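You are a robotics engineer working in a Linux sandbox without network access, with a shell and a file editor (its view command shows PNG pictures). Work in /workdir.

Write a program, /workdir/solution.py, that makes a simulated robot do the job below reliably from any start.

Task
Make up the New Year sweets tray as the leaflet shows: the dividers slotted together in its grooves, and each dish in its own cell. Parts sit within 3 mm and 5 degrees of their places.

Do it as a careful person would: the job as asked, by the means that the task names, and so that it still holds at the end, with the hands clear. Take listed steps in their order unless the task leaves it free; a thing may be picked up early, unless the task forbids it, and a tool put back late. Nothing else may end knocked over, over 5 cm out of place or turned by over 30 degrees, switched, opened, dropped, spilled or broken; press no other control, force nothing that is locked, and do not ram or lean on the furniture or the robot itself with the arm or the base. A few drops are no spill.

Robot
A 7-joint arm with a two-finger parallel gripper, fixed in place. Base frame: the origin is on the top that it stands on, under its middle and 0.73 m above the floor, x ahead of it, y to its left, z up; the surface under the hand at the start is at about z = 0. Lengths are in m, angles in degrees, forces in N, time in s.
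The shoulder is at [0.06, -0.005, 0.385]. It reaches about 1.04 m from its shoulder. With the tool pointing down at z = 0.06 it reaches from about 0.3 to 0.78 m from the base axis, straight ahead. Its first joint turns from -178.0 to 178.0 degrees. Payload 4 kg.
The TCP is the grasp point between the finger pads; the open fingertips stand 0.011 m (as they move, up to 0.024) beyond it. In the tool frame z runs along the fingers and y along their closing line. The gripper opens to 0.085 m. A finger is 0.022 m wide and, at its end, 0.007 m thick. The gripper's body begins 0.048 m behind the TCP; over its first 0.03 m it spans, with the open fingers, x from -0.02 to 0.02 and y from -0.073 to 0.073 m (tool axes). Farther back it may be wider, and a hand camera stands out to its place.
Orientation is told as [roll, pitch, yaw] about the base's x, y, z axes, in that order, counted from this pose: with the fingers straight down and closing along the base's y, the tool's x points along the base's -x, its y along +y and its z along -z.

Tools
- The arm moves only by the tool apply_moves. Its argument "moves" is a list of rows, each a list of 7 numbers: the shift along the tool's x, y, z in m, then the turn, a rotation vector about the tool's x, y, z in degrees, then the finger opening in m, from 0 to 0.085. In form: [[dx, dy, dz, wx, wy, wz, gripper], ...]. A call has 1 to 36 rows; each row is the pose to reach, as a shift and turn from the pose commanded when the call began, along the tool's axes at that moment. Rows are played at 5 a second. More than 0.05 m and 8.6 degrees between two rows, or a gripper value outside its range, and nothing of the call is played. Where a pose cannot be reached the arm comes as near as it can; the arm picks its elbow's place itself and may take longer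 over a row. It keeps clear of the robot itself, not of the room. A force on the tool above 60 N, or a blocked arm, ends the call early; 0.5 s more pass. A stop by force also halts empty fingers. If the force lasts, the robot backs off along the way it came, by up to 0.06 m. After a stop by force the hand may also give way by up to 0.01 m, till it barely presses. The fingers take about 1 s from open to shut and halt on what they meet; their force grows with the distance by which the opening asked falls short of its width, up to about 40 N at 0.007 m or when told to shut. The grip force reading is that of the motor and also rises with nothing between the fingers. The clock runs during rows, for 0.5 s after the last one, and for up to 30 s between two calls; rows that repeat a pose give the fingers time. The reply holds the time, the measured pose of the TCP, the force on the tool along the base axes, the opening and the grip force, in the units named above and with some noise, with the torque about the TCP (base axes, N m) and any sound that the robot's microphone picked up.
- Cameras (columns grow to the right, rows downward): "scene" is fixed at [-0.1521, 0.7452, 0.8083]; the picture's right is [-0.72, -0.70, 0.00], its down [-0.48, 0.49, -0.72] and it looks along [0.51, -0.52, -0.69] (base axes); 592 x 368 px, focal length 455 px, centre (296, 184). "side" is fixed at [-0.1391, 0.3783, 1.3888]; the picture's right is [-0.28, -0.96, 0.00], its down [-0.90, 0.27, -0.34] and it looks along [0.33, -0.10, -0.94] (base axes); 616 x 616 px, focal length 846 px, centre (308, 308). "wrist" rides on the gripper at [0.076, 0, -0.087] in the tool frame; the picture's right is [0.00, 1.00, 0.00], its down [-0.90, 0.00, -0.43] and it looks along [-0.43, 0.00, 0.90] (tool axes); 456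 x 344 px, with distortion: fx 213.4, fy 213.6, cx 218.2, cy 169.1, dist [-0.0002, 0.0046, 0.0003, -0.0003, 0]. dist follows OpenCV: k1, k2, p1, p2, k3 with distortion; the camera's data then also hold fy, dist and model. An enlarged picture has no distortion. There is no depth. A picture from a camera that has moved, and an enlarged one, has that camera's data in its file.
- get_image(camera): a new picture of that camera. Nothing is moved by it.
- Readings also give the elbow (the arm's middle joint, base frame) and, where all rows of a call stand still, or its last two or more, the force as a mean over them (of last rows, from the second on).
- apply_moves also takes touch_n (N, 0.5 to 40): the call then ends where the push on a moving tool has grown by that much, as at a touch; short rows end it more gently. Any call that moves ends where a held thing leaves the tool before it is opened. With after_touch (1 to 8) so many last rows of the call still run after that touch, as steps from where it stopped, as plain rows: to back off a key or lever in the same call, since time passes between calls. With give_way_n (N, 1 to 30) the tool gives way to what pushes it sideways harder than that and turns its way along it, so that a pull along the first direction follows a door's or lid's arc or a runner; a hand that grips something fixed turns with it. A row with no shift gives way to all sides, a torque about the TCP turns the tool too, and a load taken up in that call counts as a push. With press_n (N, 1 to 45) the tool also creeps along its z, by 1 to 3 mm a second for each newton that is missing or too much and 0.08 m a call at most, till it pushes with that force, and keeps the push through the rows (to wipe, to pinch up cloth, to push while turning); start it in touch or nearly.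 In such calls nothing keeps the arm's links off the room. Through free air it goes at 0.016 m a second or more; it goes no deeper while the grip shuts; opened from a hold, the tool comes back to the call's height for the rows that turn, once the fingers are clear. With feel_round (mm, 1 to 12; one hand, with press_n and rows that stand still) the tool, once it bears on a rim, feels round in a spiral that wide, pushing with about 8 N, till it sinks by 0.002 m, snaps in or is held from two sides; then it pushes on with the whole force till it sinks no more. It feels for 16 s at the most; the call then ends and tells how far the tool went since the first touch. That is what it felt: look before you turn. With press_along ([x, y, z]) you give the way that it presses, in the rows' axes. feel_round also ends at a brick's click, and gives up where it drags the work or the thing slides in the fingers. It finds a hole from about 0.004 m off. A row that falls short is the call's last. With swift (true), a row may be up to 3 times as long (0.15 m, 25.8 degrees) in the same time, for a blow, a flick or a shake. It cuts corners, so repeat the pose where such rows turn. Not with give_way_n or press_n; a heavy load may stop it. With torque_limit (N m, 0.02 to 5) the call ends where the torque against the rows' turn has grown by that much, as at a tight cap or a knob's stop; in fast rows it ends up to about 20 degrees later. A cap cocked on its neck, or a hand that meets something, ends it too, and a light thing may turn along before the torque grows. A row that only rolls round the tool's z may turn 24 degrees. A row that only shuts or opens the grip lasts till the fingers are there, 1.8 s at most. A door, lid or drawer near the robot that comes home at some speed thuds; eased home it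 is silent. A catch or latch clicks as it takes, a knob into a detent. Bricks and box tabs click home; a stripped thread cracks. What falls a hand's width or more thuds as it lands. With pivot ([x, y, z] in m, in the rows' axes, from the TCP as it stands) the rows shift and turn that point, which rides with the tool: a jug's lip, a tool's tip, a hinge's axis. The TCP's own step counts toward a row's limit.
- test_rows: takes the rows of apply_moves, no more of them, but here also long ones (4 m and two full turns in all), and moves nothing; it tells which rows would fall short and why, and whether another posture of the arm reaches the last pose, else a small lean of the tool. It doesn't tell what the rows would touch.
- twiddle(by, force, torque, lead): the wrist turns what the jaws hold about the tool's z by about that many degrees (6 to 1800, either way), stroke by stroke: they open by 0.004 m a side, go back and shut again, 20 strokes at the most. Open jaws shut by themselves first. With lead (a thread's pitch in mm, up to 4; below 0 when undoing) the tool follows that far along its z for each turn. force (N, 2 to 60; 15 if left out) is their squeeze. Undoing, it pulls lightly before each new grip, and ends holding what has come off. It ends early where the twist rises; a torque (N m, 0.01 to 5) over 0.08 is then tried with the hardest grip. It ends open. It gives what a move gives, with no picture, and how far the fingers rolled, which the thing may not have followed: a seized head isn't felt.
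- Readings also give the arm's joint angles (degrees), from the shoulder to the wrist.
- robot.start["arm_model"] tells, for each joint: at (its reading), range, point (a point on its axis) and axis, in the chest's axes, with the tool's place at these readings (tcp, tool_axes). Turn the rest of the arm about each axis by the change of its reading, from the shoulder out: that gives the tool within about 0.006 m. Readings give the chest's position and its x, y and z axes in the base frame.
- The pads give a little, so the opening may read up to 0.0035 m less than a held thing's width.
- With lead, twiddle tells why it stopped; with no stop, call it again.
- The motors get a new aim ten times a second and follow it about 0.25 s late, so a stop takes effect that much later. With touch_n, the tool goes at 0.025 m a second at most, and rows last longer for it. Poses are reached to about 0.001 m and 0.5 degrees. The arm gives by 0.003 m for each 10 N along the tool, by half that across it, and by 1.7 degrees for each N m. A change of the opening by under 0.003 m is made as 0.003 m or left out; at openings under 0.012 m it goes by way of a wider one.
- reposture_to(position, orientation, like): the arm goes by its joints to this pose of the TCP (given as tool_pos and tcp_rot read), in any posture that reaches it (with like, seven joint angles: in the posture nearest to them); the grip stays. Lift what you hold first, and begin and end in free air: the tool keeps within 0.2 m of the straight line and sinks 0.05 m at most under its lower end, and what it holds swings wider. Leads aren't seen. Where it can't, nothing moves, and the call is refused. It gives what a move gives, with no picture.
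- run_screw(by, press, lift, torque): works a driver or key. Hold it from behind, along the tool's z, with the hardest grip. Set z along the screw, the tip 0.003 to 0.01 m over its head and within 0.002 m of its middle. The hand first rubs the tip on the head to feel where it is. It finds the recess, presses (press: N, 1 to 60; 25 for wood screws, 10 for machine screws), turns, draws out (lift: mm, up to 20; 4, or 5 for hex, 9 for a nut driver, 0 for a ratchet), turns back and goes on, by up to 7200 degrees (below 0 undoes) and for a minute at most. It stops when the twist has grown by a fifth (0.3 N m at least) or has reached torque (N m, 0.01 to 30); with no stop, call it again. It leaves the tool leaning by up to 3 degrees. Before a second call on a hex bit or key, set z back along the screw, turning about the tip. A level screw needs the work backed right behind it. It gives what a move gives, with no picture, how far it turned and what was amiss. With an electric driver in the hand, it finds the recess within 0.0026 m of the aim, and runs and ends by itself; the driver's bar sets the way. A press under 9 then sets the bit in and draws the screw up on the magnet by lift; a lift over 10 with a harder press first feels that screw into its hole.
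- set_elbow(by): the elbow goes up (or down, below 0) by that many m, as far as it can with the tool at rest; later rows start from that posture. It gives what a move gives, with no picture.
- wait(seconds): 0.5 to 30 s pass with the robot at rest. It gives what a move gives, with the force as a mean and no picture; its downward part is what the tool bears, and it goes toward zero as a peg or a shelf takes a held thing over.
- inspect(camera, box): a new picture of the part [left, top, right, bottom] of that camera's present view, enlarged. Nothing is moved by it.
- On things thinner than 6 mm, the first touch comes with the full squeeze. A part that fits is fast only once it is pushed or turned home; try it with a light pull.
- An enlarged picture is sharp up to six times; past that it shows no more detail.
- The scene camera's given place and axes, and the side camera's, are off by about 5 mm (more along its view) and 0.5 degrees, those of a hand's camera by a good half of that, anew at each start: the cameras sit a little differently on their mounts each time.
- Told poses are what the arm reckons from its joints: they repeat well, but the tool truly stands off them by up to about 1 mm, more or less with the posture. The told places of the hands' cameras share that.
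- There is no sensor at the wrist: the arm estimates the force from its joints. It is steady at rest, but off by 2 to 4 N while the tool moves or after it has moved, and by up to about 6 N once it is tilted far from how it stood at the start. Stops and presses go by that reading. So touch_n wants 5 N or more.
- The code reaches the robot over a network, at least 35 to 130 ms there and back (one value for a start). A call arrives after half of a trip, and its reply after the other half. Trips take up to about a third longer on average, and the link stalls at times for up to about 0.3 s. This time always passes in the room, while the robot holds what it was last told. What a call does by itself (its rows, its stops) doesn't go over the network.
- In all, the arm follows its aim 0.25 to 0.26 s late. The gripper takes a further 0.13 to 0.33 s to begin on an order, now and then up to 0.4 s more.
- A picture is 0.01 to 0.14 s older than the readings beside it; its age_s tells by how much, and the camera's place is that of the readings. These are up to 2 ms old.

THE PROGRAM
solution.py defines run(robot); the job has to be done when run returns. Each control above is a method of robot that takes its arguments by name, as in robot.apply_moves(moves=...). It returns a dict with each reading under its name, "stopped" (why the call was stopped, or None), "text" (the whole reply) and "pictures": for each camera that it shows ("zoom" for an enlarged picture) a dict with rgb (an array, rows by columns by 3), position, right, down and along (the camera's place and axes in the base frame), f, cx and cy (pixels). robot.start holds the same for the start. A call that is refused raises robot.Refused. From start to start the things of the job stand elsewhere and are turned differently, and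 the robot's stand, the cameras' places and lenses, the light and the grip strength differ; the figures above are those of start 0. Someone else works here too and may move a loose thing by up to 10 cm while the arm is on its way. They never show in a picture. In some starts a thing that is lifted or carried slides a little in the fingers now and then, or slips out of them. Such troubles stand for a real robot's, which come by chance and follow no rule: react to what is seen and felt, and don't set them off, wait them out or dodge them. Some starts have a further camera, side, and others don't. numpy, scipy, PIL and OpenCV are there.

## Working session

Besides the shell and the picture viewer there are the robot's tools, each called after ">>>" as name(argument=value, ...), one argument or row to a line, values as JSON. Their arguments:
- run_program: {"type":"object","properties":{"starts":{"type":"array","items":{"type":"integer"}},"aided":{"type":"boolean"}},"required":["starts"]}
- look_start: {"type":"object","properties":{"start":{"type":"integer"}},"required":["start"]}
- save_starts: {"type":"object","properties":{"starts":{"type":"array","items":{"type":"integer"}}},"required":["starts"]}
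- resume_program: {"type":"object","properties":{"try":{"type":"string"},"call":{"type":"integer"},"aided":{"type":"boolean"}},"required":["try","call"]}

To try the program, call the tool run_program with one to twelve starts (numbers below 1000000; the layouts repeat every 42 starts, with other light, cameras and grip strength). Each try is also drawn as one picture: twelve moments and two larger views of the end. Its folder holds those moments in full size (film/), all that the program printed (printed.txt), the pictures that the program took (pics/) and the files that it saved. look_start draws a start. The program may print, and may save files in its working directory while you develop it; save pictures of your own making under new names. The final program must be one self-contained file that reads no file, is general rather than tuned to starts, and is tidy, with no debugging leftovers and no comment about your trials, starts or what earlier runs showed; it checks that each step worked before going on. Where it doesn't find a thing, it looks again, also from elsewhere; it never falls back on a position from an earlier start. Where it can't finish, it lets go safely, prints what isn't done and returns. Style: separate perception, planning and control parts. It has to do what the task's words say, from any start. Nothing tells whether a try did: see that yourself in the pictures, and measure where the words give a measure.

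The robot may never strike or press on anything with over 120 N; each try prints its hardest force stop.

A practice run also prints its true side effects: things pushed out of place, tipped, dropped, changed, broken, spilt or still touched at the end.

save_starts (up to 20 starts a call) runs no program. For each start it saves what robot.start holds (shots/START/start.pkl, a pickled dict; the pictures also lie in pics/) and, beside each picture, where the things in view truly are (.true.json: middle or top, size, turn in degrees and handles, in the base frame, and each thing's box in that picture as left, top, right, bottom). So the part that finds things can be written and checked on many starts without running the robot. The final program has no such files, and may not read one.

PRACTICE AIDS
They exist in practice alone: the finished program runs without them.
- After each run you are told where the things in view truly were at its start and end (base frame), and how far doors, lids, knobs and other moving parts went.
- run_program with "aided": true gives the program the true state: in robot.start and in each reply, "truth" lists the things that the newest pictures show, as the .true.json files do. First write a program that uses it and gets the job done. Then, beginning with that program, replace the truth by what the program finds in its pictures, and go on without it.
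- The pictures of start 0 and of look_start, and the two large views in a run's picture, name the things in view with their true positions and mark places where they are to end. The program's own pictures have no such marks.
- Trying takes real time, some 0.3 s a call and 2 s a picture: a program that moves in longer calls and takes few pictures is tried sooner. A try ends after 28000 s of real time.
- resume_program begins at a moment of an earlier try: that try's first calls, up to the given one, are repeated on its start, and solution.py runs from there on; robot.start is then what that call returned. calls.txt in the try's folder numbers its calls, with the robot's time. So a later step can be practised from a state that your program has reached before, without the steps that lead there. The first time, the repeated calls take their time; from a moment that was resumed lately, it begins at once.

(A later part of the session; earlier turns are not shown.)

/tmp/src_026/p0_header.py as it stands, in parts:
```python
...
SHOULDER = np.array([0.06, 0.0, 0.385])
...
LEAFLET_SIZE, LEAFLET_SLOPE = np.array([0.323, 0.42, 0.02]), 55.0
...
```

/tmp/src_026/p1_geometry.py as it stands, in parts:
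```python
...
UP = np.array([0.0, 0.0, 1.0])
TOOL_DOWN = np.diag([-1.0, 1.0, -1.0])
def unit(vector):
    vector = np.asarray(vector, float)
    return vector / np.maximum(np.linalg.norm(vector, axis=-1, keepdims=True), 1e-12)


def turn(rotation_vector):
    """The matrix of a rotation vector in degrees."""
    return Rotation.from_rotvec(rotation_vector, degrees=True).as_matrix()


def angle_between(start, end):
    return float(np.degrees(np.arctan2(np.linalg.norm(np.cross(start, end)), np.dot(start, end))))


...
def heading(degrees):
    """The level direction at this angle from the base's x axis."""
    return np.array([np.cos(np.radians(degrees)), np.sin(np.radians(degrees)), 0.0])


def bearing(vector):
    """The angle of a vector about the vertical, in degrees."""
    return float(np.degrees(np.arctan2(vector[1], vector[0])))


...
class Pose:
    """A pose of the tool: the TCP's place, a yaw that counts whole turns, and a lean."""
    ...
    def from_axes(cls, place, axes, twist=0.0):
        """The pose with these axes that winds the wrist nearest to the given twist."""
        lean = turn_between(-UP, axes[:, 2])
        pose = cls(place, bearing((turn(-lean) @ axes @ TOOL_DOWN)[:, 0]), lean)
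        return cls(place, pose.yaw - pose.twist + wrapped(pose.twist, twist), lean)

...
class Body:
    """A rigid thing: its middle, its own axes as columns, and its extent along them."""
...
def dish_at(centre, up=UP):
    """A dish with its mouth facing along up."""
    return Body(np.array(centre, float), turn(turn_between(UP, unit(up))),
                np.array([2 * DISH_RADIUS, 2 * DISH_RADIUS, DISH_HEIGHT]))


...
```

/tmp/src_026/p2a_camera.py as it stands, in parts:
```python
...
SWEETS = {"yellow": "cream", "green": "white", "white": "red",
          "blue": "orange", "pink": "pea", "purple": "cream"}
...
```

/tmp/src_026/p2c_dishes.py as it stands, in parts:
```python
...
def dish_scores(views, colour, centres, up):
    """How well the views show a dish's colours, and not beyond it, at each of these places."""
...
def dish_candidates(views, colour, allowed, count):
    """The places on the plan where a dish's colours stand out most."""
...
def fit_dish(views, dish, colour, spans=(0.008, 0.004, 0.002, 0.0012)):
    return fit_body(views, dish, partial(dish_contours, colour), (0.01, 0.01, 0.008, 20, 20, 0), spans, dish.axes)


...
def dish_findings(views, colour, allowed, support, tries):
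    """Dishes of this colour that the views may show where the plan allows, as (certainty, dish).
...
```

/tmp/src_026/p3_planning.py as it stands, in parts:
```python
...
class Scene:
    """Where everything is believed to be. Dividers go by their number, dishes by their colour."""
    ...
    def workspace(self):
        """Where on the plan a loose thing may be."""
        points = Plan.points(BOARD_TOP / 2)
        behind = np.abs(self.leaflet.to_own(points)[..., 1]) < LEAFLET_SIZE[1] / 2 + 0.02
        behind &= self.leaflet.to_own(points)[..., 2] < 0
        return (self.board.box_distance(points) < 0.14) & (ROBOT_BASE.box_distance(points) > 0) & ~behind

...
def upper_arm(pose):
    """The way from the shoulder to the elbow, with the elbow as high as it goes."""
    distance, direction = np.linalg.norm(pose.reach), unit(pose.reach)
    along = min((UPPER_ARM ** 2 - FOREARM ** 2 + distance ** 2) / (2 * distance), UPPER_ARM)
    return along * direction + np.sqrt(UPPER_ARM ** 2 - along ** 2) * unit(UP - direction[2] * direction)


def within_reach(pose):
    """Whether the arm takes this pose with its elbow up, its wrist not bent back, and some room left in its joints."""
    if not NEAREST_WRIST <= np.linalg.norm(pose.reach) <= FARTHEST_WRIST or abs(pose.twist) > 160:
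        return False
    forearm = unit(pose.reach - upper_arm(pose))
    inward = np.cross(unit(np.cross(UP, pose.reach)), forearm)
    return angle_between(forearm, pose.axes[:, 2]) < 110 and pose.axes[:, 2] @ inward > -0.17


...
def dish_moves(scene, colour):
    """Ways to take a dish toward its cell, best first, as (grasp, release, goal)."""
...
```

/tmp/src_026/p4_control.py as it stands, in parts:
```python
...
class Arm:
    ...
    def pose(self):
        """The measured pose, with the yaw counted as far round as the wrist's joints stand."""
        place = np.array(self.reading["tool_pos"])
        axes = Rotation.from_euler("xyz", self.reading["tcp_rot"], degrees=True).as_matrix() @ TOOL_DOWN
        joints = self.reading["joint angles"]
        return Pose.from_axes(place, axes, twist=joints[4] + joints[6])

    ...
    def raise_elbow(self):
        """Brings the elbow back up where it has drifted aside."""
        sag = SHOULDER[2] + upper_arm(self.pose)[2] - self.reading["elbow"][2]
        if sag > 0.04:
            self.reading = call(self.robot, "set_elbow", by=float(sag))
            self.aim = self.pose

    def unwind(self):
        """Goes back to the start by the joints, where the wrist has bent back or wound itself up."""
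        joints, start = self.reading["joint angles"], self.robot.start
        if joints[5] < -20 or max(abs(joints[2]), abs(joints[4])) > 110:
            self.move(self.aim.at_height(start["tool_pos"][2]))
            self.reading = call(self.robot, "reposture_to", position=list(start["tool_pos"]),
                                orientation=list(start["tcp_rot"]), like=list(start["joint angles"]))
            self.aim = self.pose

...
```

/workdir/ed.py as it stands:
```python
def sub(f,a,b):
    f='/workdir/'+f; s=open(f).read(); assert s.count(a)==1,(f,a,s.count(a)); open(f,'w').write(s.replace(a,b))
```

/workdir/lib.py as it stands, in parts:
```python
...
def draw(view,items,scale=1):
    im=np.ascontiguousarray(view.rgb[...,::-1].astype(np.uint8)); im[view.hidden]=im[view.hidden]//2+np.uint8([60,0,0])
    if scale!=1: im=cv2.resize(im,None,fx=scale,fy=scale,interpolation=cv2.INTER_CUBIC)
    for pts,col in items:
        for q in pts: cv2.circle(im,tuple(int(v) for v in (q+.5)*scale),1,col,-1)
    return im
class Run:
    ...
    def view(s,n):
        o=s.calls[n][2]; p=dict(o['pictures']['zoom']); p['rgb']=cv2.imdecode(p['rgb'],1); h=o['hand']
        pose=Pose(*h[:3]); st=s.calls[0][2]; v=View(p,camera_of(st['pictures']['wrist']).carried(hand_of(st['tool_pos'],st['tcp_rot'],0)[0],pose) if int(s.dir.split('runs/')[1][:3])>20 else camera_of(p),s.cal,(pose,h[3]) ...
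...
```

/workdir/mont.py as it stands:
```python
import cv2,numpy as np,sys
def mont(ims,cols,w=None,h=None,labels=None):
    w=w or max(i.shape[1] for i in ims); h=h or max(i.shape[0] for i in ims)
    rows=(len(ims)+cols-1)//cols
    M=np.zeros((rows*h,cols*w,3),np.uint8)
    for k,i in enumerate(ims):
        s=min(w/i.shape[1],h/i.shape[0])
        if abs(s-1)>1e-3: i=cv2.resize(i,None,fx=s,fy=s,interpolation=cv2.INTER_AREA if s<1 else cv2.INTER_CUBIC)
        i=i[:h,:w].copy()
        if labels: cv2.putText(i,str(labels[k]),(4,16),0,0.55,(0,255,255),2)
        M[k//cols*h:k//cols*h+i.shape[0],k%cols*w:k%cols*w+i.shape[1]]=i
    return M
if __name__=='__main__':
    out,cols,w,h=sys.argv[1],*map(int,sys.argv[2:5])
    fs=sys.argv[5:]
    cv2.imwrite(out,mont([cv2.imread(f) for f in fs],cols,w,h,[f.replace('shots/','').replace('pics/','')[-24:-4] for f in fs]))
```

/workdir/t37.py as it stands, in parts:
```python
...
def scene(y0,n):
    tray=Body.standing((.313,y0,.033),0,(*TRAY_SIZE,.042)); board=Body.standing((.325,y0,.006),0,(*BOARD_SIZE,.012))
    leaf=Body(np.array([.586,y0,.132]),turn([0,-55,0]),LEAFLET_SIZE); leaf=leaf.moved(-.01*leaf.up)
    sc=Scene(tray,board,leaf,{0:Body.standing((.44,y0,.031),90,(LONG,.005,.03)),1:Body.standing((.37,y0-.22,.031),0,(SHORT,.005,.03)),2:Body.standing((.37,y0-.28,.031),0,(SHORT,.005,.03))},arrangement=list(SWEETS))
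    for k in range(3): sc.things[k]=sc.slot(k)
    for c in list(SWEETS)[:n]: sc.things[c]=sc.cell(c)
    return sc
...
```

>>> run_program(
  starts=[0,2,4,6,7,9,11,43],
  aided=true,
)

```text
start 0: the program ran to its end; ended at 1083 s after 549 calls; force stops 0; side effects: none; picture: runs/027_start0/film.png
truly, at the start (base frame, m): long divider middle [0.44, 0.145, 0.031], turned -90.0 degrees; short divider middle [0.37, -0.075, 0.031], turned 0.0 degrees; short divider middle [0.37, -0.135, 0.031], turned 0.0 degrees; yellow sweets dish middle [0.399, 0.599, 0.027], turned -175.0 degrees; green sweets dish middle [0.356, -0.19, 0.034], turned -56.0 degrees; white sweets dish middle [0.304, 0.368, 0.034], turned -36.0 degrees; blue sweets dish middle [0.306, 0.463, 0.034], turned 161.0 degrees; pink sweets dish middle [0.435, 0.362, 0.034], turned 143.0 degrees; purple sweets dish middle [0.315, 0.563, 0.034], turned -163.0 degrees; sweets tray leaflet middle [0.594, 0.142, 0.133], turned -90.0 degrees; lacquer sweets tray middle [0.313, 0.145, 0.033], turned -90.0 degrees; sweets board middle [0.325, 0.145, 0.013], turned -90.0 degrees
truly, at the end (base frame, m): long divider middle [0.313, 0.145, 0.039], turned -90.0 degrees; short divider middle [0.313, 0.182, 0.039], turned 0.0 degrees; short divider middle [0.313, 0.107, 0.039], turned 0.0 degrees; yellow sweets dish middle [0.35, 0.218, 0.046], turned 155.0 degrees; green sweets dish middle [0.351, 0.144, 0.046], turned -56.0 degrees; white sweets dish middle [0.352, 0.07, 0.046], turned -11.0 degrees; blue sweets dish middle [0.276, 0.22, 0.046], turned 56.0 degrees; pink sweets dish middle [0.277, 0.144, 0.046], turned 121.0 degrees; purple sweets dish middle [0.136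, -0.092, 0.027], turned 7.0 degrees; lacquer sweets tray middle [0.313, 0.145, 0.033], turned -90.0 degrees; sweets board middle [0.325, 0.145, 0.013], turned -90.0 degrees
Stopped: there is no way to take it. Not done: the purple dish.

start 2: the program ran to its end; ended at 1410 s after 779 calls; force stops 0; side effects: none; picture: runs/027_start2/film.png
truly, at the start (base frame, m): long divider middle [0.44, 0.295, 0.031], turned -90.0 degrees; short divider middle [0.37, 0.075, 0.031], turned 0.0 degrees; short divider middle [0.37, 0.015, 0.031], turned 0.0 degrees; yellow sweets dish middle [0.411, 0.78, 0.027], turned -1.0 degrees; green sweets dish middle [0.421, -0.075, 0.034], turned -156.0 degrees; white sweets dish middle [0.34, 0.49, 0.034], turned -90.0 degrees; blue sweets dish middle [0.321, 0.581, 0.034], turned -68.0 degrees; pink sweets dish middle [0.42, 0.482, 0.034], turned -155.0 degrees; purple sweets dish middle [0.311, 0.67, 0.034], turned 57.0 degrees; sweets tray leaflet middle [0.59, 0.295, 0.133], turned -90.0 degrees; lacquer sweets tray middle [0.313, 0.295, 0.033], turned -90.0 degrees; sweets board middle [0.325, 0.295, 0.013], turned -90.0 degrees
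truly, at the end (base frame, m): long divider middle [0.313, 0.295, 0.039], turned -90.0 degrees; short divider middle [0.313, 0.333, 0.039], turned 0.0 degrees; short divider middle [0.313, 0.257, 0.039], turned 0.0 degrees; yellow sweets dish middle [0.35, 0.37, 0.046], turned -156.0 degrees; green sweets dish middle [0.35, 0.296, 0.046], turned -11.0 degrees; white sweets dish middle [0.351, 0.22, 0.046], turned 79.0 degrees; blue sweets dish middle [0.275, 0.37, 0.046], turned -96.0 degrees; pink sweets dish middle [0.276, 0.295, 0.046], turned -57.0 degrees; purple sweets dish middle [0.275, 0.221, 0.046], turned 100.0 degrees; lacquer sweets tray middle [0.313, 0.295, 0.033], turned -90.0 degrees; sweets board middle [0.325, 0.295, 0.013], turned -90.0 degrees; sweets tray leaflet middle [0.59, 0.295, 0.133], turned -90.0 degrees
The dividers and the dishes are in their places.

start 4: the program ran to its end; ended at 1334 s after 736 calls; force stops 0; side effects: none; picture: runs/027_start4/film.png
truly, at the start (base frame, m): long divider middle [0.44, 0.245, 0.031], turned -90.0 degrees; short divider middle [0.37, 0.025, 0.031], turned 0.0 degrees; short divider middle [0.37, -0.035, 0.031], turned 0.0 degrees; yellow sweets dish middle [0.43, 0.53, 0.034], turned -90.0 degrees; green sweets dish middle [0.42, -0.181, 0.034], turned -17.0 degrees; white sweets dish middle [0.34, 0.44, 0.034], turned -90.0 degrees; blue sweets dish middle [0.349, 0.729, 0.027], turned 4.0 degrees; pink sweets dish middle [0.43, 0.44, 0.034], turned -90.0 degrees; purple sweets dish middle [0.312, 0.586, 0.034], turned 167.0 degrees; sweets tray leaflet middle [0.59, 0.245, 0.133], turned -90.0 degrees; lacquer sweets tray middle [0.313, 0.245, 0.033], turned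 -90.0 degrees; sweets board middle [0.325, 0.245, 0.013], turned -90.0 degrees
truly, at the end (base frame, m): long divider middle [0.313, 0.245, 0.039], turned -90.0 degrees; short divider middle [0.313, 0.283, 0.039], turned 0.0 degrees; short divider middle [0.313, 0.208, 0.039], turned 0.0 degrees; yellow sweets dish middle [0.35, 0.32, 0.046], turned -44.0 degrees; green sweets dish middle [0.351, 0.246, 0.046], turned 116.0 degrees; white sweets dish middle [0.35, 0.17, 0.046], turned -43.0 degrees; blue sweets dish middle [0.275, 0.319, 0.046], turned 124.0 degrees; pink sweets dish middle [0.275, 0.244, 0.046], turned -88.0 degrees; purple sweets dish middle [0.275, 0.17, 0.046], turned 152.0 degrees; lacquer sweets tray middle [0.313, 0.245, 0.033], turned -90.0 degrees; sweets board middle [0.325, 0.245, 0.013], turned -90.0 degrees; sweets tray leaflet middle [0.59, 0.245, 0.133], turned -90.0 degrees
The dividers and the dishes are in their places.

start 6: the program ran to its end; ended at 1027 s after 533 calls; force stops 0; side effects: none; picture: runs/027_start6/film.png
truly, at the start (base frame, m): long divider middle [0.44, 0.345, 0.031], turned -90.0 degrees; short divider middle [0.37, 0.125, 0.031], turned 0.0 degrees; short divider middle [0.37, 0.065, 0.031], turned 0.0 degrees; yellow sweets dish middle [0.309, 0.76, 0.034], turned -29.0 degrees; green sweets dish middle [0.45, -0.021, 0.034], turned -69.0 degrees; white sweets dish middle [0.355, 0.517, 0.034], turned 85.0 degrees; blue sweets dish middle [0.448, 0.771, 0.034], turned 51.0 degrees; pink sweets dish middle [0.43, 0.54, 0.034], turned -90.0 degrees; purple sweets dish middle [0.411, 0.626, 0.034], turned -121.0 degrees; sweets tray leaflet middle [0.59, 0.345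, 0.133], turned -90.0 degrees
truly, at the end (base frame, m): long divider middle [0.313, 0.345, 0.039], turned -90.0 degrees; short divider middle [0.313, 0.383, 0.039], turned 0.0 degrees; short divider middle [0.314, 0.307, 0.039], turned 0.0 degrees; yellow sweets dish middle [0.356, 0.417, 0.046], turned -27.0 degrees; green sweets dish middle [0.35, 0.345, 0.046], turned -94.0 degrees; white sweets dish middle [0.351, 0.27, 0.046], turned -79.0 degrees; blue sweets dish middle [0.276, 0.416, 0.046], turned 106.0 degrees; pink sweets dish middle [0.117, 0.21, 0.028], turned 85.0 degrees; purple sweets dish middle [0.416, 0.627, 0.034], turned -126.0 degrees; lacquer sweets tray middle [0.313, 0.345, 0.033], turned -90.0 degrees; sweets board middle [0.325, 0.345, 0.013], turned -90.0 degrees
Stopped: there is no way to take it. Not done: the pink dish, the purple dish.

start 7: the program ran to its end; ended at 851 s after 434 calls; force stops 0; side effects: none; picture: runs/027_start7/film.png
truly, at the start (base frame, m): long divider middle [0.44, 0.195, 0.031], turned -90.0 degrees; short divider middle [0.37, -0.025, 0.031], turned 0.0 degrees; short divider middle [0.37, -0.085, 0.031], turned 0.0 degrees; yellow sweets dish middle [0.422, 0.464, 0.034], turned -104.0 degrees; green sweets dish middle [0.437, -0.161, 0.034], turned -76.0 degrees; white sweets dish middle [0.326, 0.406, 0.034], turned 96.0 degrees; blue sweets dish middle [0.418, 0.617, 0.034], turned 2.0 degrees; pink sweets dish middle [0.43, 0.39, 0.034], turned -90.0 degrees; purple sweets dish middle [0.326, 0.594, 0.034], turned -115.0 degrees; lacquer sweets tray middle [0.313, 0.195, 0.033], turned -90.0 degrees; sweets board middle [0.325, 0.195, 0.013], turned -90.0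 degrees
truly, at the end (base frame, m): long divider middle [0.313, 0.195, 0.039], turned -90.0 degrees; short divider middle [0.313, 0.232, 0.039], turned 0.0 degrees; short divider middle [0.314, 0.157, 0.039], turned 0.0 degrees; yellow sweets dish middle [0.349, 0.271, 0.046], turned -90.0 degrees; green sweets dish middle [0.352, 0.191, 0.046], turned 163.0 degrees; white sweets dish middle [0.35, 0.24, 0.09], turned 116.0 degrees; blue sweets dish middle [0.418, 0.617, 0.034], turned 2.0 degrees; pink sweets dish middle [0.431, 0.39, 0.034], turned -89.0 degrees; purple sweets dish middle [0.326, 0.594, 0.034], turned -115.0 degrees; lacquer sweets tray middle [0.313, 0.195, 0.033], turned -90.0 degrees; sweets board middle [0.325, 0.195, 0.013], turned -90.0 degrees; sweets tray leaflet middle [0.59, 0.195, 0.133], turned -90.0 degrees
truly, parts that move: herb spinner crank turns from 0 (shut) to 360 (open) degrees: -0 at the start, -0 to -0 on the way, -0 at the end
Stopped: the white dish wasn't found. Not done: the white dish, the blue dish, the pink dish, the purple dish.

start 9: the program ran to its end; ended at 1129 s after 643 calls; force stops 0; side effects: none; picture: runs/027_start9/film.png
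truly, at the start (base frame, m): long divider middle [0.44, 0.245, 0.031], turned -90.0 degrees; short divider middle [0.37, 0.025, 0.031], turned 0.0 degrees; short divider middle [0.37, -0.035, 0.031], turned 0.0 degrees; yellow sweets dish middle [0.45, 0.624, 0.034], turned -60.0 degrees; green sweets dish middle [0.413, -0.141, 0.034], turned -32.0 degrees; white sweets dish middle [0.306, 0.449, 0.034], turned -95.0 degrees; blue sweets dish middle [0.334, 0.674, 0.034], turned 180.0 degrees; pink sweets dish middle [0.418, 0.429, 0.034], turned -132.0 degrees; purple sweets dish middle [0.34, 0.53, 0.034], turned -90.0 degrees; sweets tray leaflet middle [0.59, 0.245, 0.133], turned -90.0 degrees; lacquer sweets tray middle [0.313, 0.245, 0.033], turned -90.0 degrees; sweets board middle [0.325, 0.245, 0.013], turned -90.0 degrees
truly, at the end (base frame, m): long divider middle [0.313, 0.244, 0.039], turned -90.0 degrees; short divider middle [0.313, 0.282, 0.039], turned 0.0 degrees; short divider middle [0.313, 0.207, 0.039], turned 0.0 degrees; yellow sweets dish middle [0.351, 0.32, 0.046], turned -26.0 degrees; green sweets dish middle [0.351, 0.246, 0.046], turned -49.0 degrees; white sweets dish middle [0.35, 0.17, 0.046], turned -109.0 degrees; blue sweets dish middle [0.275, 0.32, 0.046], turned -102.0 degrees; pink sweets dish middle [0.276, 0.245, 0.046], turned -132.0 degrees; purple sweets dish middle [0.276, 0.17, 0.046], turned -90.0 degrees; lacquer sweets tray middle [0.313, 0.245, 0.033], turned -90.0 degrees; sweets board middle [0.325, 0.245, 0.013], turned -90.0 degrees; sweets tray leaflet middle [0.59, 0.245, 0.133], turned -90.0 degrees
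The dividers and the dishes are in their places.

start 11: the program ran to its end; ended at 987 s after 539 calls; force stops 0; side effects: none; picture: runs/027_start11/film.png
truly, at the start (base frame, m): long divider middle [0.44, 0.195, 0.031], turned -90.0 degrees; short divider middle [0.37, -0.025, 0.031], turned 0.0 degrees; short divider middle [0.37, -0.085, 0.031], turned 0.0 degrees; yellow sweets dish middle [0.448, 0.469, 0.034], turned -90.0 degrees; green sweets dish middle [0.382, -0.211, 0.034], turned 71.0 degrees; white sweets dish middle [0.319, 0.409, 0.034], turned 1.0 degrees; blue sweets dish middle [0.413, 0.645, 0.028], turned -85.0 degrees; pink sweets dish middle [0.42, 0.374, 0.034], turned -77.0 degrees; purple sweets dish middle [0.315, 0.555, 0.034], turned 84.0 degrees; lacquer sweets tray middle [0.313, 0.195, 0.033], turned -90.0 degrees; sweets board middle [0.325, 0.195, 0.013], turned -90.0 degrees; sweets tray leaflet middle [0.59, 0.195, 0.133], turned -90.0 degrees
truly, at the end (base frame, m): long divider middle [0.313, 0.195, 0.039], turned -90.0 degrees; short divider middle [0.313, 0.232, 0.039], turned 0.0 degrees; short divider middle [0.313, 0.157, 0.039], turned 0.0 degrees; yellow sweets dish middle [0.35, 0.269, 0.046], turned -90.0 degrees; green sweets dish middle [0.351, 0.195, 0.046], turned 148.0 degrees; white sweets dish middle [0.35, 0.12, 0.046], turned 8.0 degrees; blue sweets dish middle [0.274, 0.27, 0.046], turned -55.0 degrees; pink sweets dish middle [0.275, 0.195, 0.046], turned -83.0 degrees; purple sweets dish middle [0.275, 0.12, 0.046], turned -94.0 degrees; lacquer sweets tray middle [0.313, 0.195, 0.033], turned -90.0 degrees; sweets board middle [0.325, 0.195, 0.013], turned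 -90.0 degrees; sweets tray leaflet middle [0.59, 0.195, 0.133], turned -90.0 degrees
The dividers and the dishes are in their places.

start 43: the program ran to its end; ended at 1140 s after 627 calls; force stops 0; side effects: none; picture: runs/027_start43/film.png
truly, at the start (base frame, m): long divider middle [0.44, 0.245, 0.031], turned -90.0 degrees; short divider middle [0.37, 0.025, 0.031], turned 0.0 degrees; short divider middle [0.37, -0.035, 0.031], turned 0.0 degrees; yellow sweets dish middle [0.314, 0.658, 0.034], turned 40.0 degrees; green sweets dish middle [0.346, -0.093, 0.034], turned -95.0 degrees; white sweets dish middle [0.34, 0.44, 0.034], turned -90.0 degrees; blue sweets dish middle [0.429, 0.65, 0.034], turned -167.0 degrees; pink sweets dish middle [0.43, 0.44, 0.034], turned -90.0 degrees; purple sweets dish middle [0.34, 0.53, 0.034], turned -90.0 degrees; sweets tray leaflet middle [0.591, 0.254, 0.133], turned -90.0 degrees; lacquer sweets tray middle [0.313, 0.245, 0.033], turned -90.0 degrees; sweets board middle [0.325, 0.245, 0.013], turned -90.0 degrees
truly, at the end (base frame, m): long divider middle [0.313, 0.245, 0.039], turned -90.0 degrees; short divider middle [0.313, 0.208, 0.039], turned 0.0 degrees; short divider middle [0.313, 0.282, 0.039], turned 0.0 degrees; yellow sweets dish middle [0.352, 0.32, 0.046], turned 48.0 degrees; green sweets dish middle [0.35, 0.245, 0.046], turned -80.0 degrees; white sweets dish middle [0.35, 0.17, 0.046], turned -141.0 degrees; blue sweets dish middle [0.276, 0.32, 0.046], turned -34.0 degrees; pink sweets dish middle [0.276, 0.245, 0.046], turned -90.0 degrees; purple sweets dish middle [0.275, 0.17, 0.046], turned 33.0 degrees; lacquer sweets tray middle [0.313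, 0.245, 0.033], turned -90.0 degrees; sweets board middle [0.325, 0.245, 0.013], turned -90.0 degrees; sweets tray leaflet middle [0.591, 0.254, 0.133], turned -90.0 degrees
The dividers and the dishes are in their places.
```

```bash
cd /workdir && python3 ev2.py 027 230
```

```text
027_start0
    white [347,219,90] - SURVE .73/2mm/1v0 .65/1mm/0v0 LET_G .69/1mm/0v0
    blue [206,377,34]t180 - SURVE .94/2mm/174v180 .95/2mm/172v180 "it isn't where it" SURVE .50/7mm/4v180 .94/1mm/168v180 "it isn't where it" SURVE .58/7mm/4v180 .97/2mm/177v180 LET_G .97/1mm/90v89 LET_G .71/1mm/0v0 LET_G .70/0mm/0v0
    pink [374,293,34] .60/1mm/0v0 LET_G .48/1mm/0v0
    purple [136,-92,27]t89 - SURVE .86/1mm/90v89 .78/1mm/90v89 "there is no way t" .78/1mm/90v89 "there is no way t" .77/1mm/90v89 "there is no way t" .77/1mm/90v89 "there is no way t" .77/1mm/90v89 "there is no way t"
027_start2
    yellow [247,536,40]t89 - SURVE .98/1mm/165v89 .92/1mm/90v89 LET_G .99/0mm/90v89 LET_G .76/0mm/0v0 LET_G .76/0mm/0v0
    green [344,208,52]t89 - SURVE .79/0mm/90v89 .98/0mm/90v89 LET_G .99/1mm/90v89 LET_G .76/0mm/0v0 LET_G .74/1mm/0v0
    white [277,291,54]t49 - SURVE .82/1mm/48v49 .79/0mm/49v49 LET_G .74/0mm/0v0
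    blue [343,500,40]t89 - SURVE .96/1mm/90v89 .96/0mm/90v89 LET_G .63/0mm/0v0 LET_G .69/0mm/0v0
    pink [281,607,40]t89 - SURVE .92/1mm/90v89 .89/0mm/90v89 LET_G .94/1mm/90v89 LET_G .74/0mm/0v0 LET_G .64/0mm/0v0
    purple [72,879,28]t89 - SURVE .54/41mm/118v89 .00/1mm/90v89 "it didn't come up" PUT_B "the way was block" LET_G .78/1mm/0v0 LET_G .74/0mm/0v0 LET_G .77/0mm/0v0
027_start4
    yellow [347,318,46] .75/1mm/0v0 LET_G .77/0mm/0v0
    green [352,158,51]t89 - SURVE .96/5mm/152v89 .98/1mm/90v89 LET_G .99/1mm/90v89 LET_G .76/1mm/0v0 LET_G .76/1mm/0v0
    white [340,232,90] .70/1mm/0v0 "it slipped out of" .73/2mm/48v48 LET_G .75/1mm/0v0 LET_G .68/1mm/0v0
    blue [266,436,40]t89 .92/2mm/90v89 "it slipped out of" - SURVE .66/6mm/12v180 .94/1mm/180v180 LET_G .94/1mm/90v89 LET_G .66/1mm/0v0 LET_G .64/1mm/0v0
    pink [268,252,46] .57/1mm/0v0 LET_G .68/1mm/0v0
    purple [273,328,90] .76/1mm/0v0 LET_G .77/1mm/0v0
027_start6
    yellow [331,635,40]t89 - SURVE .99/0mm/90v89 .98/0mm/90v89 LET_G .76/0mm/0v0 LET_G .76/0mm/0v0
    green [390,190,34] .71/0mm/0v0 LET_G .72/0mm/0v0
    white [288,337,51]t89 - SURVE .82/10mm/112v89 .88/1mm/90v89 LET_G .96/1mm/90v89 LET_G .78/0mm/0v0 LET_G .74/0mm/0v0
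    blue [268,407,51]t89 .92/1mm/90v89 LET_G .97/0mm/90v89 LET_G .63/0mm/0v0 LET_G .62/0mm/0v0
    pink [117,210,28]t89 - SURVE .73/3mm/36v89 .60/0mm/90v89 "there is no way t" .59/0mm/90v89 "there is no way t" .57/0mm/90v89 "there is no way t" .58/0mm/90v89 "there is no way t" .55/0mm/90v89 "there is no way t"
027_start7
    yellow [370,358,40]t89 .96/0mm/90v89 LET_G .98/0mm/90v89 LET_G .76/1mm/0v0 LET_G .76/0mm/0v0
    green [348,133,51]t89 .93/1mm/90v89 LET_G .94/1mm/90v89 LET_G "the way was block" "the robot refused" .75/0mm/0v0 "the robot refused" "the way was block" .75/1mm/0v0 LET_G .69/1mm/0v0
    white [350,240,90]t7 - SURVE .52/475mm/45v0 - "the white dish wa" - SURVE .51/46mm/177v0 - "the white dish wa" - SURVE .66/346mm/132v0 "the way was block" - "the white dish wa" "the way was block" - SURVE .47/496mm/17v0 - "the whi
027_start9
    yellow [356,315,52]t89 .99/0mm/90v89 LET_G .99/1mm/90v89 LET_G .76/0mm/0v0 LET_G .76/0mm/0v0
    green [339,177,51]t89 .91/1mm/90v89 LET_G .96/1mm/90v89 LET_G .76/0mm/0v0 LET_G .71/0mm/0v0
    white [271,252,51]t89 - SURVE .90/14mm/110v89 .89/1mm/90v89 LET_G .92/0mm/90v89 LET_G "the way was block" .78/0mm/0v0 LET_G .69/0mm/0v0
    blue [282,307,51]t89 .91/1mm/90v89 LET_G .94/1mm/90v89 LET_G .71/0mm/0v0 LET_G .74/0mm/0v0
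    purple [306,290,84]t50 .81/0mm/50v50 LET_G .74/0mm/0v0
027_start11
    white [370,201,90] .70/1mm/1v0 LET_G .73/0mm/0v0
    blue [252,398,34]t180 - SURVE .97/0mm/165v180 .96/4mm/176v180 LET_G .94/1mm/90v89 LET_G "the way was block" .65/1mm/0v0 LET_G .70/1mm/0v0
    pink [353,247,90] - SURVE .71/2mm/1v0 .67/0mm/0v0 LET_G .70/0mm/0v0
    purple [311,237,89]t89 .93/1mm/90v89 LET_G .73/0mm/0v0 LET_G .77/0mm/0v0
027_start43
    yellow [352,316,46] .75/0mm/0v0 LET_G .76/0mm/0v0
    green [344,168,46] .71/0mm/0v0 LET_G .72/0mm/0v0
    white [367,266,90] - SURVE .75/4mm/6v0 .63/1mm/2v0 LET_G .73/1mm/0v0
    blue [279,457,34]t180 - SURVE .77/1mm/145v180 .90/3mm/170v180 "it slipped out of" .95/4mm/177v180 LET_G .84/1mm/90v89 LET_G .66/0mm/0v0 "it slipped out of" .67/0mm/0v0 LET_G .54/0mm/0v0
    purple [270,165,52]t89 .98/1mm/90v89 LET_G .95/1mm/90v89 LET_G .68/0mm/0v0 LET_G .72/1mm/0v0
```

```bash
cd /workdir && grep -n -B4 -A1 -E 'way was block|REFUSED' runs/027_start7/log.txt | grep -v -E 'insp|fit |spot' | cut -c1-330 | head -60
```

```text
452->> advance green
453->> locate green
454-#262 t506 n0 [183.5 388.3 77.2] [0.0,44.1,-165.1] F[0,2,0] w70.5/0  out of reach, approached as far as the arm can: row 1 
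455-#263 t510 n19 [211.2 395.5 130.7] [-6.9,6.9,149.3] F[1,2,-1] w85.3/0  out of reach, approached as far as the arm can: row 14 (row 14: joint 6, 7 at its end (1 is at the shoulder); short by 0.004 m and 4.0 degrees) 
456:!! SETBACK the way was blocked
459:#266 set_elbow REFUSED 0.40105100960857637 is not a number from -0.4 to 0.4
460-!! SETBACK the robot refused a step (0.40105100960857637 is not a number from -0.4 to 0.4)
--
465->> move green
466->> choose_move green
467-#269 test every row is in reach 
468->> pick green
469:#270 set_elbow REFUSED 0.40105100960857637 is not a number from -0.4 to 0.4
470-!! SETBACK the robot refused a step (0.40105100960857637 is not a number from -0.4 to 0.4)
--
473->> advance green
474->> locate green
475-#272 t513 n0 [210.3 396.1 148.3] [-7.0,7.0,149.3] F[2,2,-2] w85.3/0  out of reach, approached as far as the arm can: row 1 
476-#273 t514 n7 [212.9 397.9 147.4] [-5.5,5.2,147.3] F[2,3,-1] w85.3/0  out of reach, approached as far as the arm can: row 3 (row 3: joint 6, 7 at its end (1 is at the shoulder); short by 0.001 m and 6.0 degrees) 
477:!! SETBACK the way was blocked
478-#274 t516 n6 [212.6 396.6 322.1] [-5.8,5.2,147.2] F[1,2,0] w85.3/0  
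--
657-#384 t749 n24 [3.4 257.6 179.9] [0.1,0.1,12.8] F[2,1,-2] w85.3/0  
658-#385 t750 n7 [3.4 257.6 179.8] [0.1,0.1,12.8] F[2,1,-2] w85.3/0  out of reach, approached as far as the arm can: row 1 (row 1: the arm would meet the robot's body; short by 0.0 m and 6.0 degrees) 
659:!! SETBACK the way was blocked
--
666->> advance white
667->> locate white
668-#389 t756 n0 [3.3 257.6 214.9] [0.1,0.1,12.8] F[1,2,-1] w85.3/0  
669-#390 t757 n9 [3.3 257.6 214.8] [0.0,0.1,12.8] F[1,2,-1] w85.3/0  out of reach, approached as far as the arm can: row 2 (row 2: the arm would meet the robot's body; short by 0.006 m and 5.0 degrees) 
670:!! SETBACK the way was blocked
```

```bash
cd /workdir && for s in 9 11; do grep -n -B5 -A1 -E 'way was block' runs/027_start$s/log.txt | grep -v -E 'insp|fit |spot' | cut -c1-300; done; cat t38.py
```

```text
675-#390 t740 n0 [231.9 427.7 74.9] [-0.3,44.0,-59.9] F[0,1,1] w71.0/0  
676-#391 t743 n11 [215.7 456.4 147.6] [0.2,-0.1,-45.3] F[-1,0,0] w85.0/0  
679-#394 t747 n21 [216.1 456.2 147.3] [0.0,0.0,-154.9] F[0,-1,0] w85.0/0  out of reach, approached as far as the arm can: row 17 (row 17: the arm would meet the robot's body; short by 0.0 m and 10.0 degrees) 
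680:!! SETBACK the way was blocked
681-#395 t748 n6 [216.1 456.4 150.9] [-0.1,0.1,-154.9] F[-1,0,-2] w85.0/0  out of reach, approached as far as the arm can: row 1 (row 1: the arm would meet the robot's body; short by 0.035 m and 0.0 degrees) 
542-#313 t616 n5 [184.3 400.4 73.8] [0.2,44.2,-165.0] F[3,0,0] w70.3/0  
543->> advance blue
544->> locate blue
545-#314 t617 n0 [184.5 400.4 73.7] [0.2,44.2,-165.0] F[3,0,0] w70.3/0  out of reach, approached as far as the arm can: row 1 
546-#315 t621 n19 [211.2 406.8 134.3] [-6.2,5.2,146.3] F[3,0,0] w85.3/0  out of reach, approached as far as the arm can: row 15 (row 15: joint 6, 7 at its end (1 is at the shoulder); short by 0.005 m and 5.0 degrees) 
547:!! SETBACK the way was blocked
548-#316 t623 n6 [211.3 406.7 301.5] [-6.4,5.3,146.4] F[4,0,-1] w85.3/0  
"""re-run all close dish spots of a run; print certainty of right and wrong findings"""
from lib import *
good=[];bad=[]
for d in sorted(glob.glob(f'runs/{sys.argv[1]}*'))[int(sys.argv[2])::2]:
    r=Run(d.split('/')[-1]); out=[]; t0=time.time()
    for f in r.fits:
        if f[0]=='spot' and len(f[1])==2:
            c=f[3][0]; views=[r.view(n) for n in f[1]]; sc=Scene(f[5],f[6])
            t=[t for n in f[1] for t in r.truth(n) if t['name'].startswith(c)]
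            # where the zoom was centred
            P=[(v.place,v.rays(v.size/2.)) for v in views]; A=sum(np.eye(3)-np.outer(u,u) for p,u in P); mid=np.linalg.solve(A,sum((np.eye(3)-np.outer(u,u))@p for p,u in P))
            if t and t[-1]['tilt']==0 and abs(t[-1]['centre'][2]-.04)<.007 and gap(mid,t[-1]['centre'])<.01 and np.random.rand()<.8: continue
            F=[x for x in dish_findings(views,c,Plan.near(mid,.03),sc.support,20) if all(np.linalg.norm(x[1].centre-k.centre)>.036 for k in f[4])]
            if not F:
                if t and gap(mid,t[-1]['centre'])<.03: out.append('%s#%d MISSED'%(c,f[1][0]))
                continue
            cert,x=max(F,key=lambda f:f[0]); x=settled(views,x,c,sc.support)
            e=np.linalg.norm(x.centre-t[-1]['centre'])*1e3 if t else 999
            ok=e<3.5 and abs(x.tilt-t[-1]['tilt'])<8
            (good if ok else bad).append(round(float(cert),2))
            if (cert<.45) if ok else cert>.1: out.append('%s#%d %s c%.2f n%d e%.1f t%.0f/%s'%(c,f[1][0],'ok' if ok else 'BAD',cert,len(F),e,x.tilt,t and t[-1]['tilt']))
    print(r.name,'%.0fs'%(time.time()-t0),'; '.join(out),flush=True)
print('good',sorted(good)[:20],len(good)); print('bad',sorted(bad)[-20:])
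```

```bash
cd /workdir && cat > jt.py <<'E'
from lib import *
r=Run(sys.argv[1])
for n in range(int(sys.argv[2]),int(sys.argv[3])+1):
    name,k,o=r.calls[n]
    if 'joint angles' in o and name!='inspect':
        p=Pose.from_axes(np.array(o['tool_pos']),Rotation.from_euler('xyz',o['tcp_rot'],degrees=True).as_matrix()@TOOL_DOWN,o['joint angles'][4]+o['joint angles'][6])
        print(n,name[:6],len(k.get('moves',[])),(np.array(o['tool_pos'])*1e3).round(),'tilt%.0f tw%.0f'%(p.tilt,p.twist),np.round(o['joint angles']).astype(int).tolist(),'elb',(np.array(o['elbow'])*1e3).round(),'sag%.2f'%(SHOULDER[2]+upper_arm(p)[2]-o['elbow'][2]),(o['stopped'] or '')[:20],'OOR' if 'out of reach' in o['text'] else '')
E
python3 jt.py 027_start9 378 400; echo; python3 jt.py 027_start11 302 320
```

```text
378 apply_ 21 [196. 473. 121.] tilt28 tw-18 [94, 56, 12, 81, 14, 61, -23] elb [ 38. 349. 619.] sag0.00  
379 apply_ 14 [184. 482.  72.] tilt45 tw45 [94, 72, 0, 63, 31, 81, 32] elb [ 36. 400. 514.] sag0.00  
381 apply_ 8 [203. 467.  48.] tilt45 tw47 [93, 73, 1, 67, 32, 76, 30] elb [ 46. 402. 507.] sag-0.00  
382 apply_ 3 [203. 467.  48.] tilt45 tw47 [93, 73, 1, 67, 32, 76, 30] elb [ 46. 402. 507.] sag-0.00  
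383 apply_ 5 [204. 467.  98.] tilt45 tw47 [92, 68, 0, 69, 32, 79, 32] elb [ 48. 389. 545.] sag-0.00  
384 apply_ 20 [219. 449. 105.] tilt45 tw74 [11, 69, -49, 119, 24, 0, 64] elb [445.  65. 543.] sag0.09  
386 apply_ 3 [220. 449.  91.] tilt44 tw74 [12, 70, -47, 118, 24, -1, 64] elb [445.  75. 537.] sag0.09  
387 apply_ 15 [220. 449.  51.] tilt44 tw74 [13, 75, -44, 116, 26, -4, 65] elb [455.  86. 500.] sag0.09  
388 apply_ 3 [220. 449.  50.] tilt44 tw74 [13, 75, -44, 116, 26, -4, 65] elb [456.  87. 500.] sag0.09  
389 apply_ 5 [232. 427.  75.] tilt44 tw77 [8, 72, -47, 118, 27, 0, 65] elb [456.  51. 519.] sag0.09  
390 set_el 0 [232. 428.  75.] tilt44 tw77 [34, 58, -9, 119, 84, -36, -3] elb [358. 196. 608.] sag0.00  
391 apply_ 11 [216. 456. 148.] tilt0 tw61 [96, 47, 40, 99, 141, -48, -83] elb [ 34. 309. 669.] sag0.03  
394 apply_ 21 [216. 456. 147.] tilt0 tw-48 [109, 61, 69, 100, 117, -67, -175] elb [-53. 353. 584.] sag0.11  OOR
395 apply_ 6 [216. 456. 151.] tilt0 tw-48 [109, 61, 70, 100, 118, -67, -175] elb [-53. 352. 586.] sag0.11  OOR
396 repost 0 [414. 352. 342.] tilt0 tw133 [39, 29, -9, 80, 5, 71, 131] elb [222. 124. 753.] sag0.00  
400 apply_ 19 [215. 457.  95.] tilt0 tw-13 [83, 49, 19, 100, -25, 36, 10] elb [104. 314. 662.] sag0.01  

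303 apply_ 19 [245. 411.  72.] tilt45 tw-46 [37, 70, -16, 74, -16, 71, -36] elb [376. 235. 532.] sag0.01  
305 apply_ 8 [220. 410.  48.] tilt45 tw-48 [38, 71, -17, 77, -17, 66, -36] elb [375. 244. 521.] sag0.01  
306 apply_ 3 [221. 410.  48.] tilt45 tw-48 [38, 71, -17, 77, -17, 66, -36] elb [375. 244. 521.] sag0.01  
307 apply_ 5 [221. 410.  98.] tilt45 tw-48 [38, 66, -17, 79, -17, 69, -37] elb [364. 232. 560.] sag0.01  
308 apply_ 19 [208. 406. 106.] tilt45 tw-87 [109, 53, 12, 124, 88, 35, -174] elb [-42. 322. 636.] sag0.00  
310 apply_ 3 [208. 406.  91.] tilt44 tw-87 [84, 58, -22, 122, 96, 62, -175] elb [103. 353. 609.] sag0.02  
311 apply_ 15 [208. 406.  51.] tilt44 tw-87 [70, 73, -40, 120, 105, 83, -175] elb [200. 375. 513.] sag0.07  
312 apply_ 3 [208. 406.  51.] tilt44 tw-87 [70, 73, -40, 120, 105, 83, -175] elb [200. 375. 513.] sag0.07  
313 apply_ 5 [184. 400.  74.] tilt44 tw-91 [71, 72, -46, 121, 101, 88, -175] elb [196. 375. 518.] sag0.09  
314 set_el 0 [184. 400.  74.] tilt44 tw-91 [71, 72, -46, 121, 101, 88, -175] elb [196. 375. 518.] sag0.09  OOR
315 apply_ 19 [211. 407. 134.] tilt8 tw-110 [36, 100, -110, 112, 100, 118, -176] elb [406. 230. 314.] sag0.40  OOR
316 apply_ 6 [211. 407. 302.] tilt8 tw-110 [30, 66, -103, 102, 71, 101, -168] elb [396. 181. 563.] sag0.22  
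317 repost 0 [313. 405. 301.] tilt0 tw120 [52, 29, -9, 89, 5, 63, 118] elb [188. 156. 754.] sag0.00  
320 apply_ 11 [216. 409. 149.] tilt0 tw64 [71, 38, 3, 107, -3, 35, 69] elb [149. 243. 717.] sag-0.00  
```

```bash
cd /workdir && cat > t43.py <<'E'
from lib import *
def wa(pose):
    forearm = unit(pose.reach - upper_arm(pose)); side = unit(np.cross(UP, pose.reach))
    frame = np.column_stack([np.cross(side, forearm), side, forearm])
    own=frame.T@pose.axes
    return bearing(own[:,2]), angle_between(own[:,2],UP), bearing(own[2]*(-1,1,1))
for name in ('027_start9','027_start11','027_start2'):
  r=Run(name); last=None
  for n,(name,k,o) in enumerate(r.calls):
    if name=='apply_moves':
        j=o['joint angles']; p=Pose.from_axes(np.array(o['tool_pos']),Rotation.from_euler('xyz',o['tcp_rot'],degrees=True).as_matrix()@TOOL_DOWN,j[4]+j[6])
        w=np.round(wa(p)).astype(int)
        if p.tilt>30 and (last is None or np.abs(w-last).max()>25) or n==20: print(n,'t%.0f tw%.0f'%(p.tilt,p.twist),w,np.round(j[2:]).astype(int),end=' | '); last=w
  print()
E
python3 t43.py | cut -c1-1500
```

```text
20 t25 tw143 [-77  14 109] [ 27 139  57   6  92] | 194 t45 tw129 [33 95 42] [-34  34  -1  91 127] | 199 t45 tw55 [-36  84 137] [ 8 54 30 82 46] | 278 t35 tw42 [-31  52 162] [  1 104  30  51  19] | 283 t55 tw100 [ 91  53 -22] [-49 134  51   0  64] | 379 t45 tw45 [-31  81 149] [ 0 63 31 81 32] | 384 t45 tw74 [97 44 10] [-49 119  24   0  64] | 463 t45 tw-49 [  31   81 -149] [  8  64 -38  83 -27] | 468 t45 tw-86 [-85  45 -16] [   9  115   81   38 -162] | 553 t50 tw-58 [  46   62 -162] [ -5 104 -43  60 -21] | 
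20 t25 tw153 [-92  10 115] [ 35 144  62  -1  97] | 283 t41 tw-95 [-75  43 -15] [  18  114   62   29 -155] | 288 t44 tw50 [ -65   49 -174] [-10 113  70  56 -10] | 289 t45 tw77 [-68  49 163] [-12 112  74  58  13] | 303 t45 tw-46 [  31   75 -154] [-16  74 -16  71 -36] | 308 t45 tw-87 [-91  45  -6] [  12  124   88   35 -174] | 429 t44 tw99 [ 86  43 -10] [-44 136 -54   6 159] | 434 t45 tw2 [ -3 100 177] [ 25  52 -16 102  16] | 
20 t14 tw41 [-37  17 172] [ 13 131  16  14  30] | 147 t65 tw-93 [-84  65 -11] [   3  101   83   63 -168] | 395 t39 tw77 [-78  39 180] [-20 130  83  55  -3] | 397 t39 tw81 [ -88   39 -173] [-18 130  90  53  -7] | 399 t39 tw81 [-79  40 175] [-20 131  83  54   2] | 462 t65 tw-93 [-84  65 -11] [   2  102   84   64 -169] | 574 t38 tw-31 [  29   81 -162] [  1  58 -29  82 -17] | 580 t45 tw-85 [-77  46 -28] [  18  105   65   33 -145] | 654 t38 tw-40 [ -23   20 -123] [  8  49   6  19 -46] | 
```

```bash
cd /workdir && cat t37.py; (time python3 t37.py 1) 2>&1 | tail -25
```

```text
"""planner coverage for dishes in the tray: off-centre, wrong cell, tilted on walls, lying"""
from lib import *
rng=np.random.default_rng(int(sys.argv[1]))
def scene(y0,n):
    tray=Body.standing((.313,y0,.033),0,(*TRAY_SIZE,.042)); board=Body.standing((.325,y0,.006),0,(*BOARD_SIZE,.012))
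    leaf=Body(np.array([.586,y0,.132]),turn([0,-55,0]),LEAFLET_SIZE); leaf=leaf.moved(-.01*leaf.up)
    sc=Scene(tray,board,leaf,{0:Body.standing((.44,y0,.031),90,(LONG,.005,.03)),1:Body.standing((.37,y0-.22,.031),0,(SHORT,.005,.03)),2:Body.standing((.37,y0-.28,.031),0,(SHORT,.005,.03))},arrangement=list(SWEETS))
    for k in range(3): sc.things[k]=sc.slot(k)
    for c in list(SWEETS)[:n]: sc.things[c]=sc.cell(c)
    return sc
if __name__=='__main__':
  for kind in sys.argv[2:]:
    res=[]
    for k in range(12):
        n=k%6; sc=scene(rng.choice([.145,.245,.345]),6 if kind=='corner' else n); c=list(SWEETS)[n]; cell=sc.cell(c)
        if kind=='centre': d=dish_at((.35,sc.tray.centre[1]+.25,.034))
        elif kind=='corner': d=cell.moved(np.append(rng.choice([-.007,.007],2),0))
        elif kind=='lying': d=dish_at(level(cell.centre,.052),heading(rng.choice([0,90,180,270])+rng.normal(0,8))); d=d.moved(d.up*rng.uniform(-.012,.012))
        elif kind=='upside': d=dish_at(cell.centre+np.append(rng.uniform(-.007,.007,2),0),-UP)
        elif kind=='tilt':
            a=rng.choice([0,90,180,270]); t=rng.uniform(20,50); d=dish_at(level(cell.centre,.055),turn(t*heading(a+90))@UP)
        elif kind=='flipb': d=dish_at((rng.uniform(.25,.43),sc.tray.centre[1]+rng.uniform(.2,.4),.034),-UP)
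        sc.things[c]=d; t0=time.time(); m=next(dish_moves(sc,c),None)
        res.append('-' if m is None else '%s(t%.0f/%.0f)'%('C' if gap(m[2].centre,cell.centre)<.001 else 'B' if m[2].tilt<1 else 'U' if m[2].tilt>170 else 'E' if m[0].width<.05 else 'L',m[0].pose.tilt,m[1].pose.tilt))
    print(kind,' '.join(res),'%.1fs'%(time.time()-t0))

real	0m0.523s
user	0m0.641s
sys	0m0.064s
```

```bash
cd /workdir && cat > t44.py <<'E'
"""lying dishes all over the board: first move"""
from lib import *
from t37 import scene
rng=np.random.default_rng(5); out=[]
for k in range(40):
    y0=rng.choice([.145,.245,.345]); sc=scene(y0,k%6); c=list(SWEETS)[k%6]
    x,y=rng.uniform(.2,.44),y0+rng.uniform(.17,.52); on=abs(y-y0)<.43
    sc.things[c]=dish_at((x,y,.028+.012*on),heading(rng.uniform(0,360)))
    m=next(dish_moves(sc,c),None)
    out.append('-' if m is None else '%s%.0f/%.0f'%('B' if m[2].tilt<1 else 'U' if m[2].tilt>170 else 'E' if m[0].width<.05 else 'L',m[0].pose.tilt,m[1].pose.tilt))
print(' '.join(out))
E
python3 t44.py 1 & python3 t37.py 1 lying upside tilt flipb; wait
python3 - <<'E'
from ed import sub
sub('src/p3_planning.py','''    inward = np.cross(unit(np.cross(UP, pose.reach)), forearm)
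    return angle_between(forearm, pose.axes[:, 2]) < 110 and pose.axes[:, 2] @ inward > -0.17
''','''    side = unit(np.cross(UP, pose.reach))
    inward, aside = pose.axes[:, 2] @ np.cross(side, forearm), pose.axes[:, 2] @ side
    bend = angle_between(forearm, pose.axes[:, 2])
    last_joint = pose.twist + np.degrees(np.arctan2(aside, inward))
    return bend < 110 and inward > -0.17 and (bend < 25 or abs(last_joint) < 165)
''')
sub('src/p4_control.py','by=float(sag))','by=float(min(sag, 0.3)))')
sub('src/p4_control.py','''        if joints[5] < -20 or max(abs(joints[2]), abs(joints[4])) > 110:''','''        if joints[5] < -20 or max(abs(joints[2]), abs(joints[4])) > 95:''')
E
echo; python3 t44.py 1 & python3 t37.py 1 lying upside tilt flipb; wait
```

```text
L16/5 B38/55 B35/55 B45/45 B45/45 B25/65 E0/0 B45/45 E15/0 L5/5 L0/0 B45/45 E30/0 B45/45 B29/65 B29/65 E0/0 L0/0 B35/55 L5/5 B25/65 L16/5 B38/55 B45/45 B45/45 B25/65 B29/65 L25/25 B45/45 L0/0 B45/45 B29/65 B45/45 B45/45 B45/45 B35/55 L5/5 B35/55 B25/65 B45/45
lying E(t0/0) E(t0/0) E(t0/0) E(t0/0) E(t0/0) E(t15/0) E(t0/0) E(t0/0) E(t0/0) E(t0/0) E(t0/0) E(t0/0) 2.3s
upside L(t35/55) L(t35/55) L(t35/55) L(t35/55) L(t35/55) L(t35/55) L(t45/45) L(t35/55) L(t35/55) L(t35/55) L(t35/55) L(t35/55) 4.9s
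tilt C(t39/0) B(t14/35) C(t29/5) C(t24/10) C(t17/5) B(t3/45) B(t12/35) B(t2/25) C(t21/5) C(t17/5) C(t20/5) C(t20/10) 0.4s
flipb L(t45/45) L(t45/45) L(t45/45) L(t45/45) L(t45/45) L(t45/45) L(t45/45) L(t45/45) L(t45/45) L(t45/45) L(t45/45) L(t45/45) 3.2s

L16/5 B38/55 B35/55 B45/45 B45/45 B56/35 E0/0 B45/45 E15/0 L5/5 L0/0 B45/45 E30/0 B45/45 E0/0 E15/0 E0/0 L0/0 B35/55 L5/5 B38/55 L16/5 B38/55 B45/45 B45/45 B38/55 E0/0 L25/25 B45/45 L0/0 B45/45 E0/0 B45/45 B45/45 B45/45 B35/55 L5/5 B35/55 B47/45 B45/45
lying E(t0/0) E(t0/0) E(t0/0) E(t0/0) E(t0/0) E(t15/0) E(t0/0) E(t0/0) E(t0/0) E(t0/0) E(t0/0) E(t0/0) 2.1s
upside L(t35/55) L(t35/56) L(t35/55) L(t45/45) L(t35/55) L(t35/56) L(t45/45) L(t35/55) L(t35/56) L(t35/55) L(t35/55) L(t35/56) 3.4s
tilt C(t39/0) B(t14/35) C(t29/5) C(t24/10) C(t17/5) B(t3/45) B(t12/35) B(t2/25) C(t21/5) C(t17/5) C(t20/5) C(t20/10) 0.3s
flipb L(t45/45) L(t45/45) L(t45/45) L(t45/45) L(t45/45) L(t45/45) L(t45/45) L(t45/45) L(t45/45) L(t45/45) L(t45/45) L(t45/45) 2.8s
```

```bash
cd /workdir && cat > t45.py <<'E'
from lib import *
r=Run('027_start7')
S=[f for f in r.fits if f[0]=='spot' and 'white' in f[3]]
ims=[]
for f in S[-14:]:
    views=[r.view(n) for n in f[1]]; sc=Scene(f[5],f[6]); 
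    sc.leaflet=Body(np.array([.586,.195,.132]),turn([0,-55,0]),LEAFLET_SIZE)
    print(f[1],{k:(v.centre*1e3).round() for k,v in f[2].items() if k=='white'})
    if len(views)==4 and f[1][0]>330:
        print('  cand',[(c*1e3).round() for c in dish_candidates(views,'white',sc.workspace(),5)])
        d=dish_at((.35,.24,.09)); print('  score at truth',dish_scores(views,'white',d.centre[None],UP), fit_dish(views,d,'white')[1])
        print('  ',[(round(c,2),(d.centre*1e3).round(),round(d.tilt)) for c,d in dish_findings(views,'white',sc.workspace(),sc.support,3)])
        if not ims: ims=[draw(v,[]) for v in views]
cv2.imwrite('v/a.png',mont(ims,2))
E
python3 t45.py
```

```text
[327, 329, 331, 333] {'white': array([ 130., -284.,   69.])}Traceback (most recent call last):
  File "/workdir/t45.py", line 6, in <module>
    views=[r.view(n) for n in f[1]]; sc=Scene(f[5],f[6]);
           ~~~~~~^^^
  File "/workdir/lib.py", line 23, in view
    o=s.calls[n][2]; p=dict(o['pictures']['zoom']); p['rgb']=cv2.imdecode(p['rgb'],1); h=o['hand']
                            ~~~~~~~~~~~~~^^^^^^^^
KeyError: 'zoom'
```

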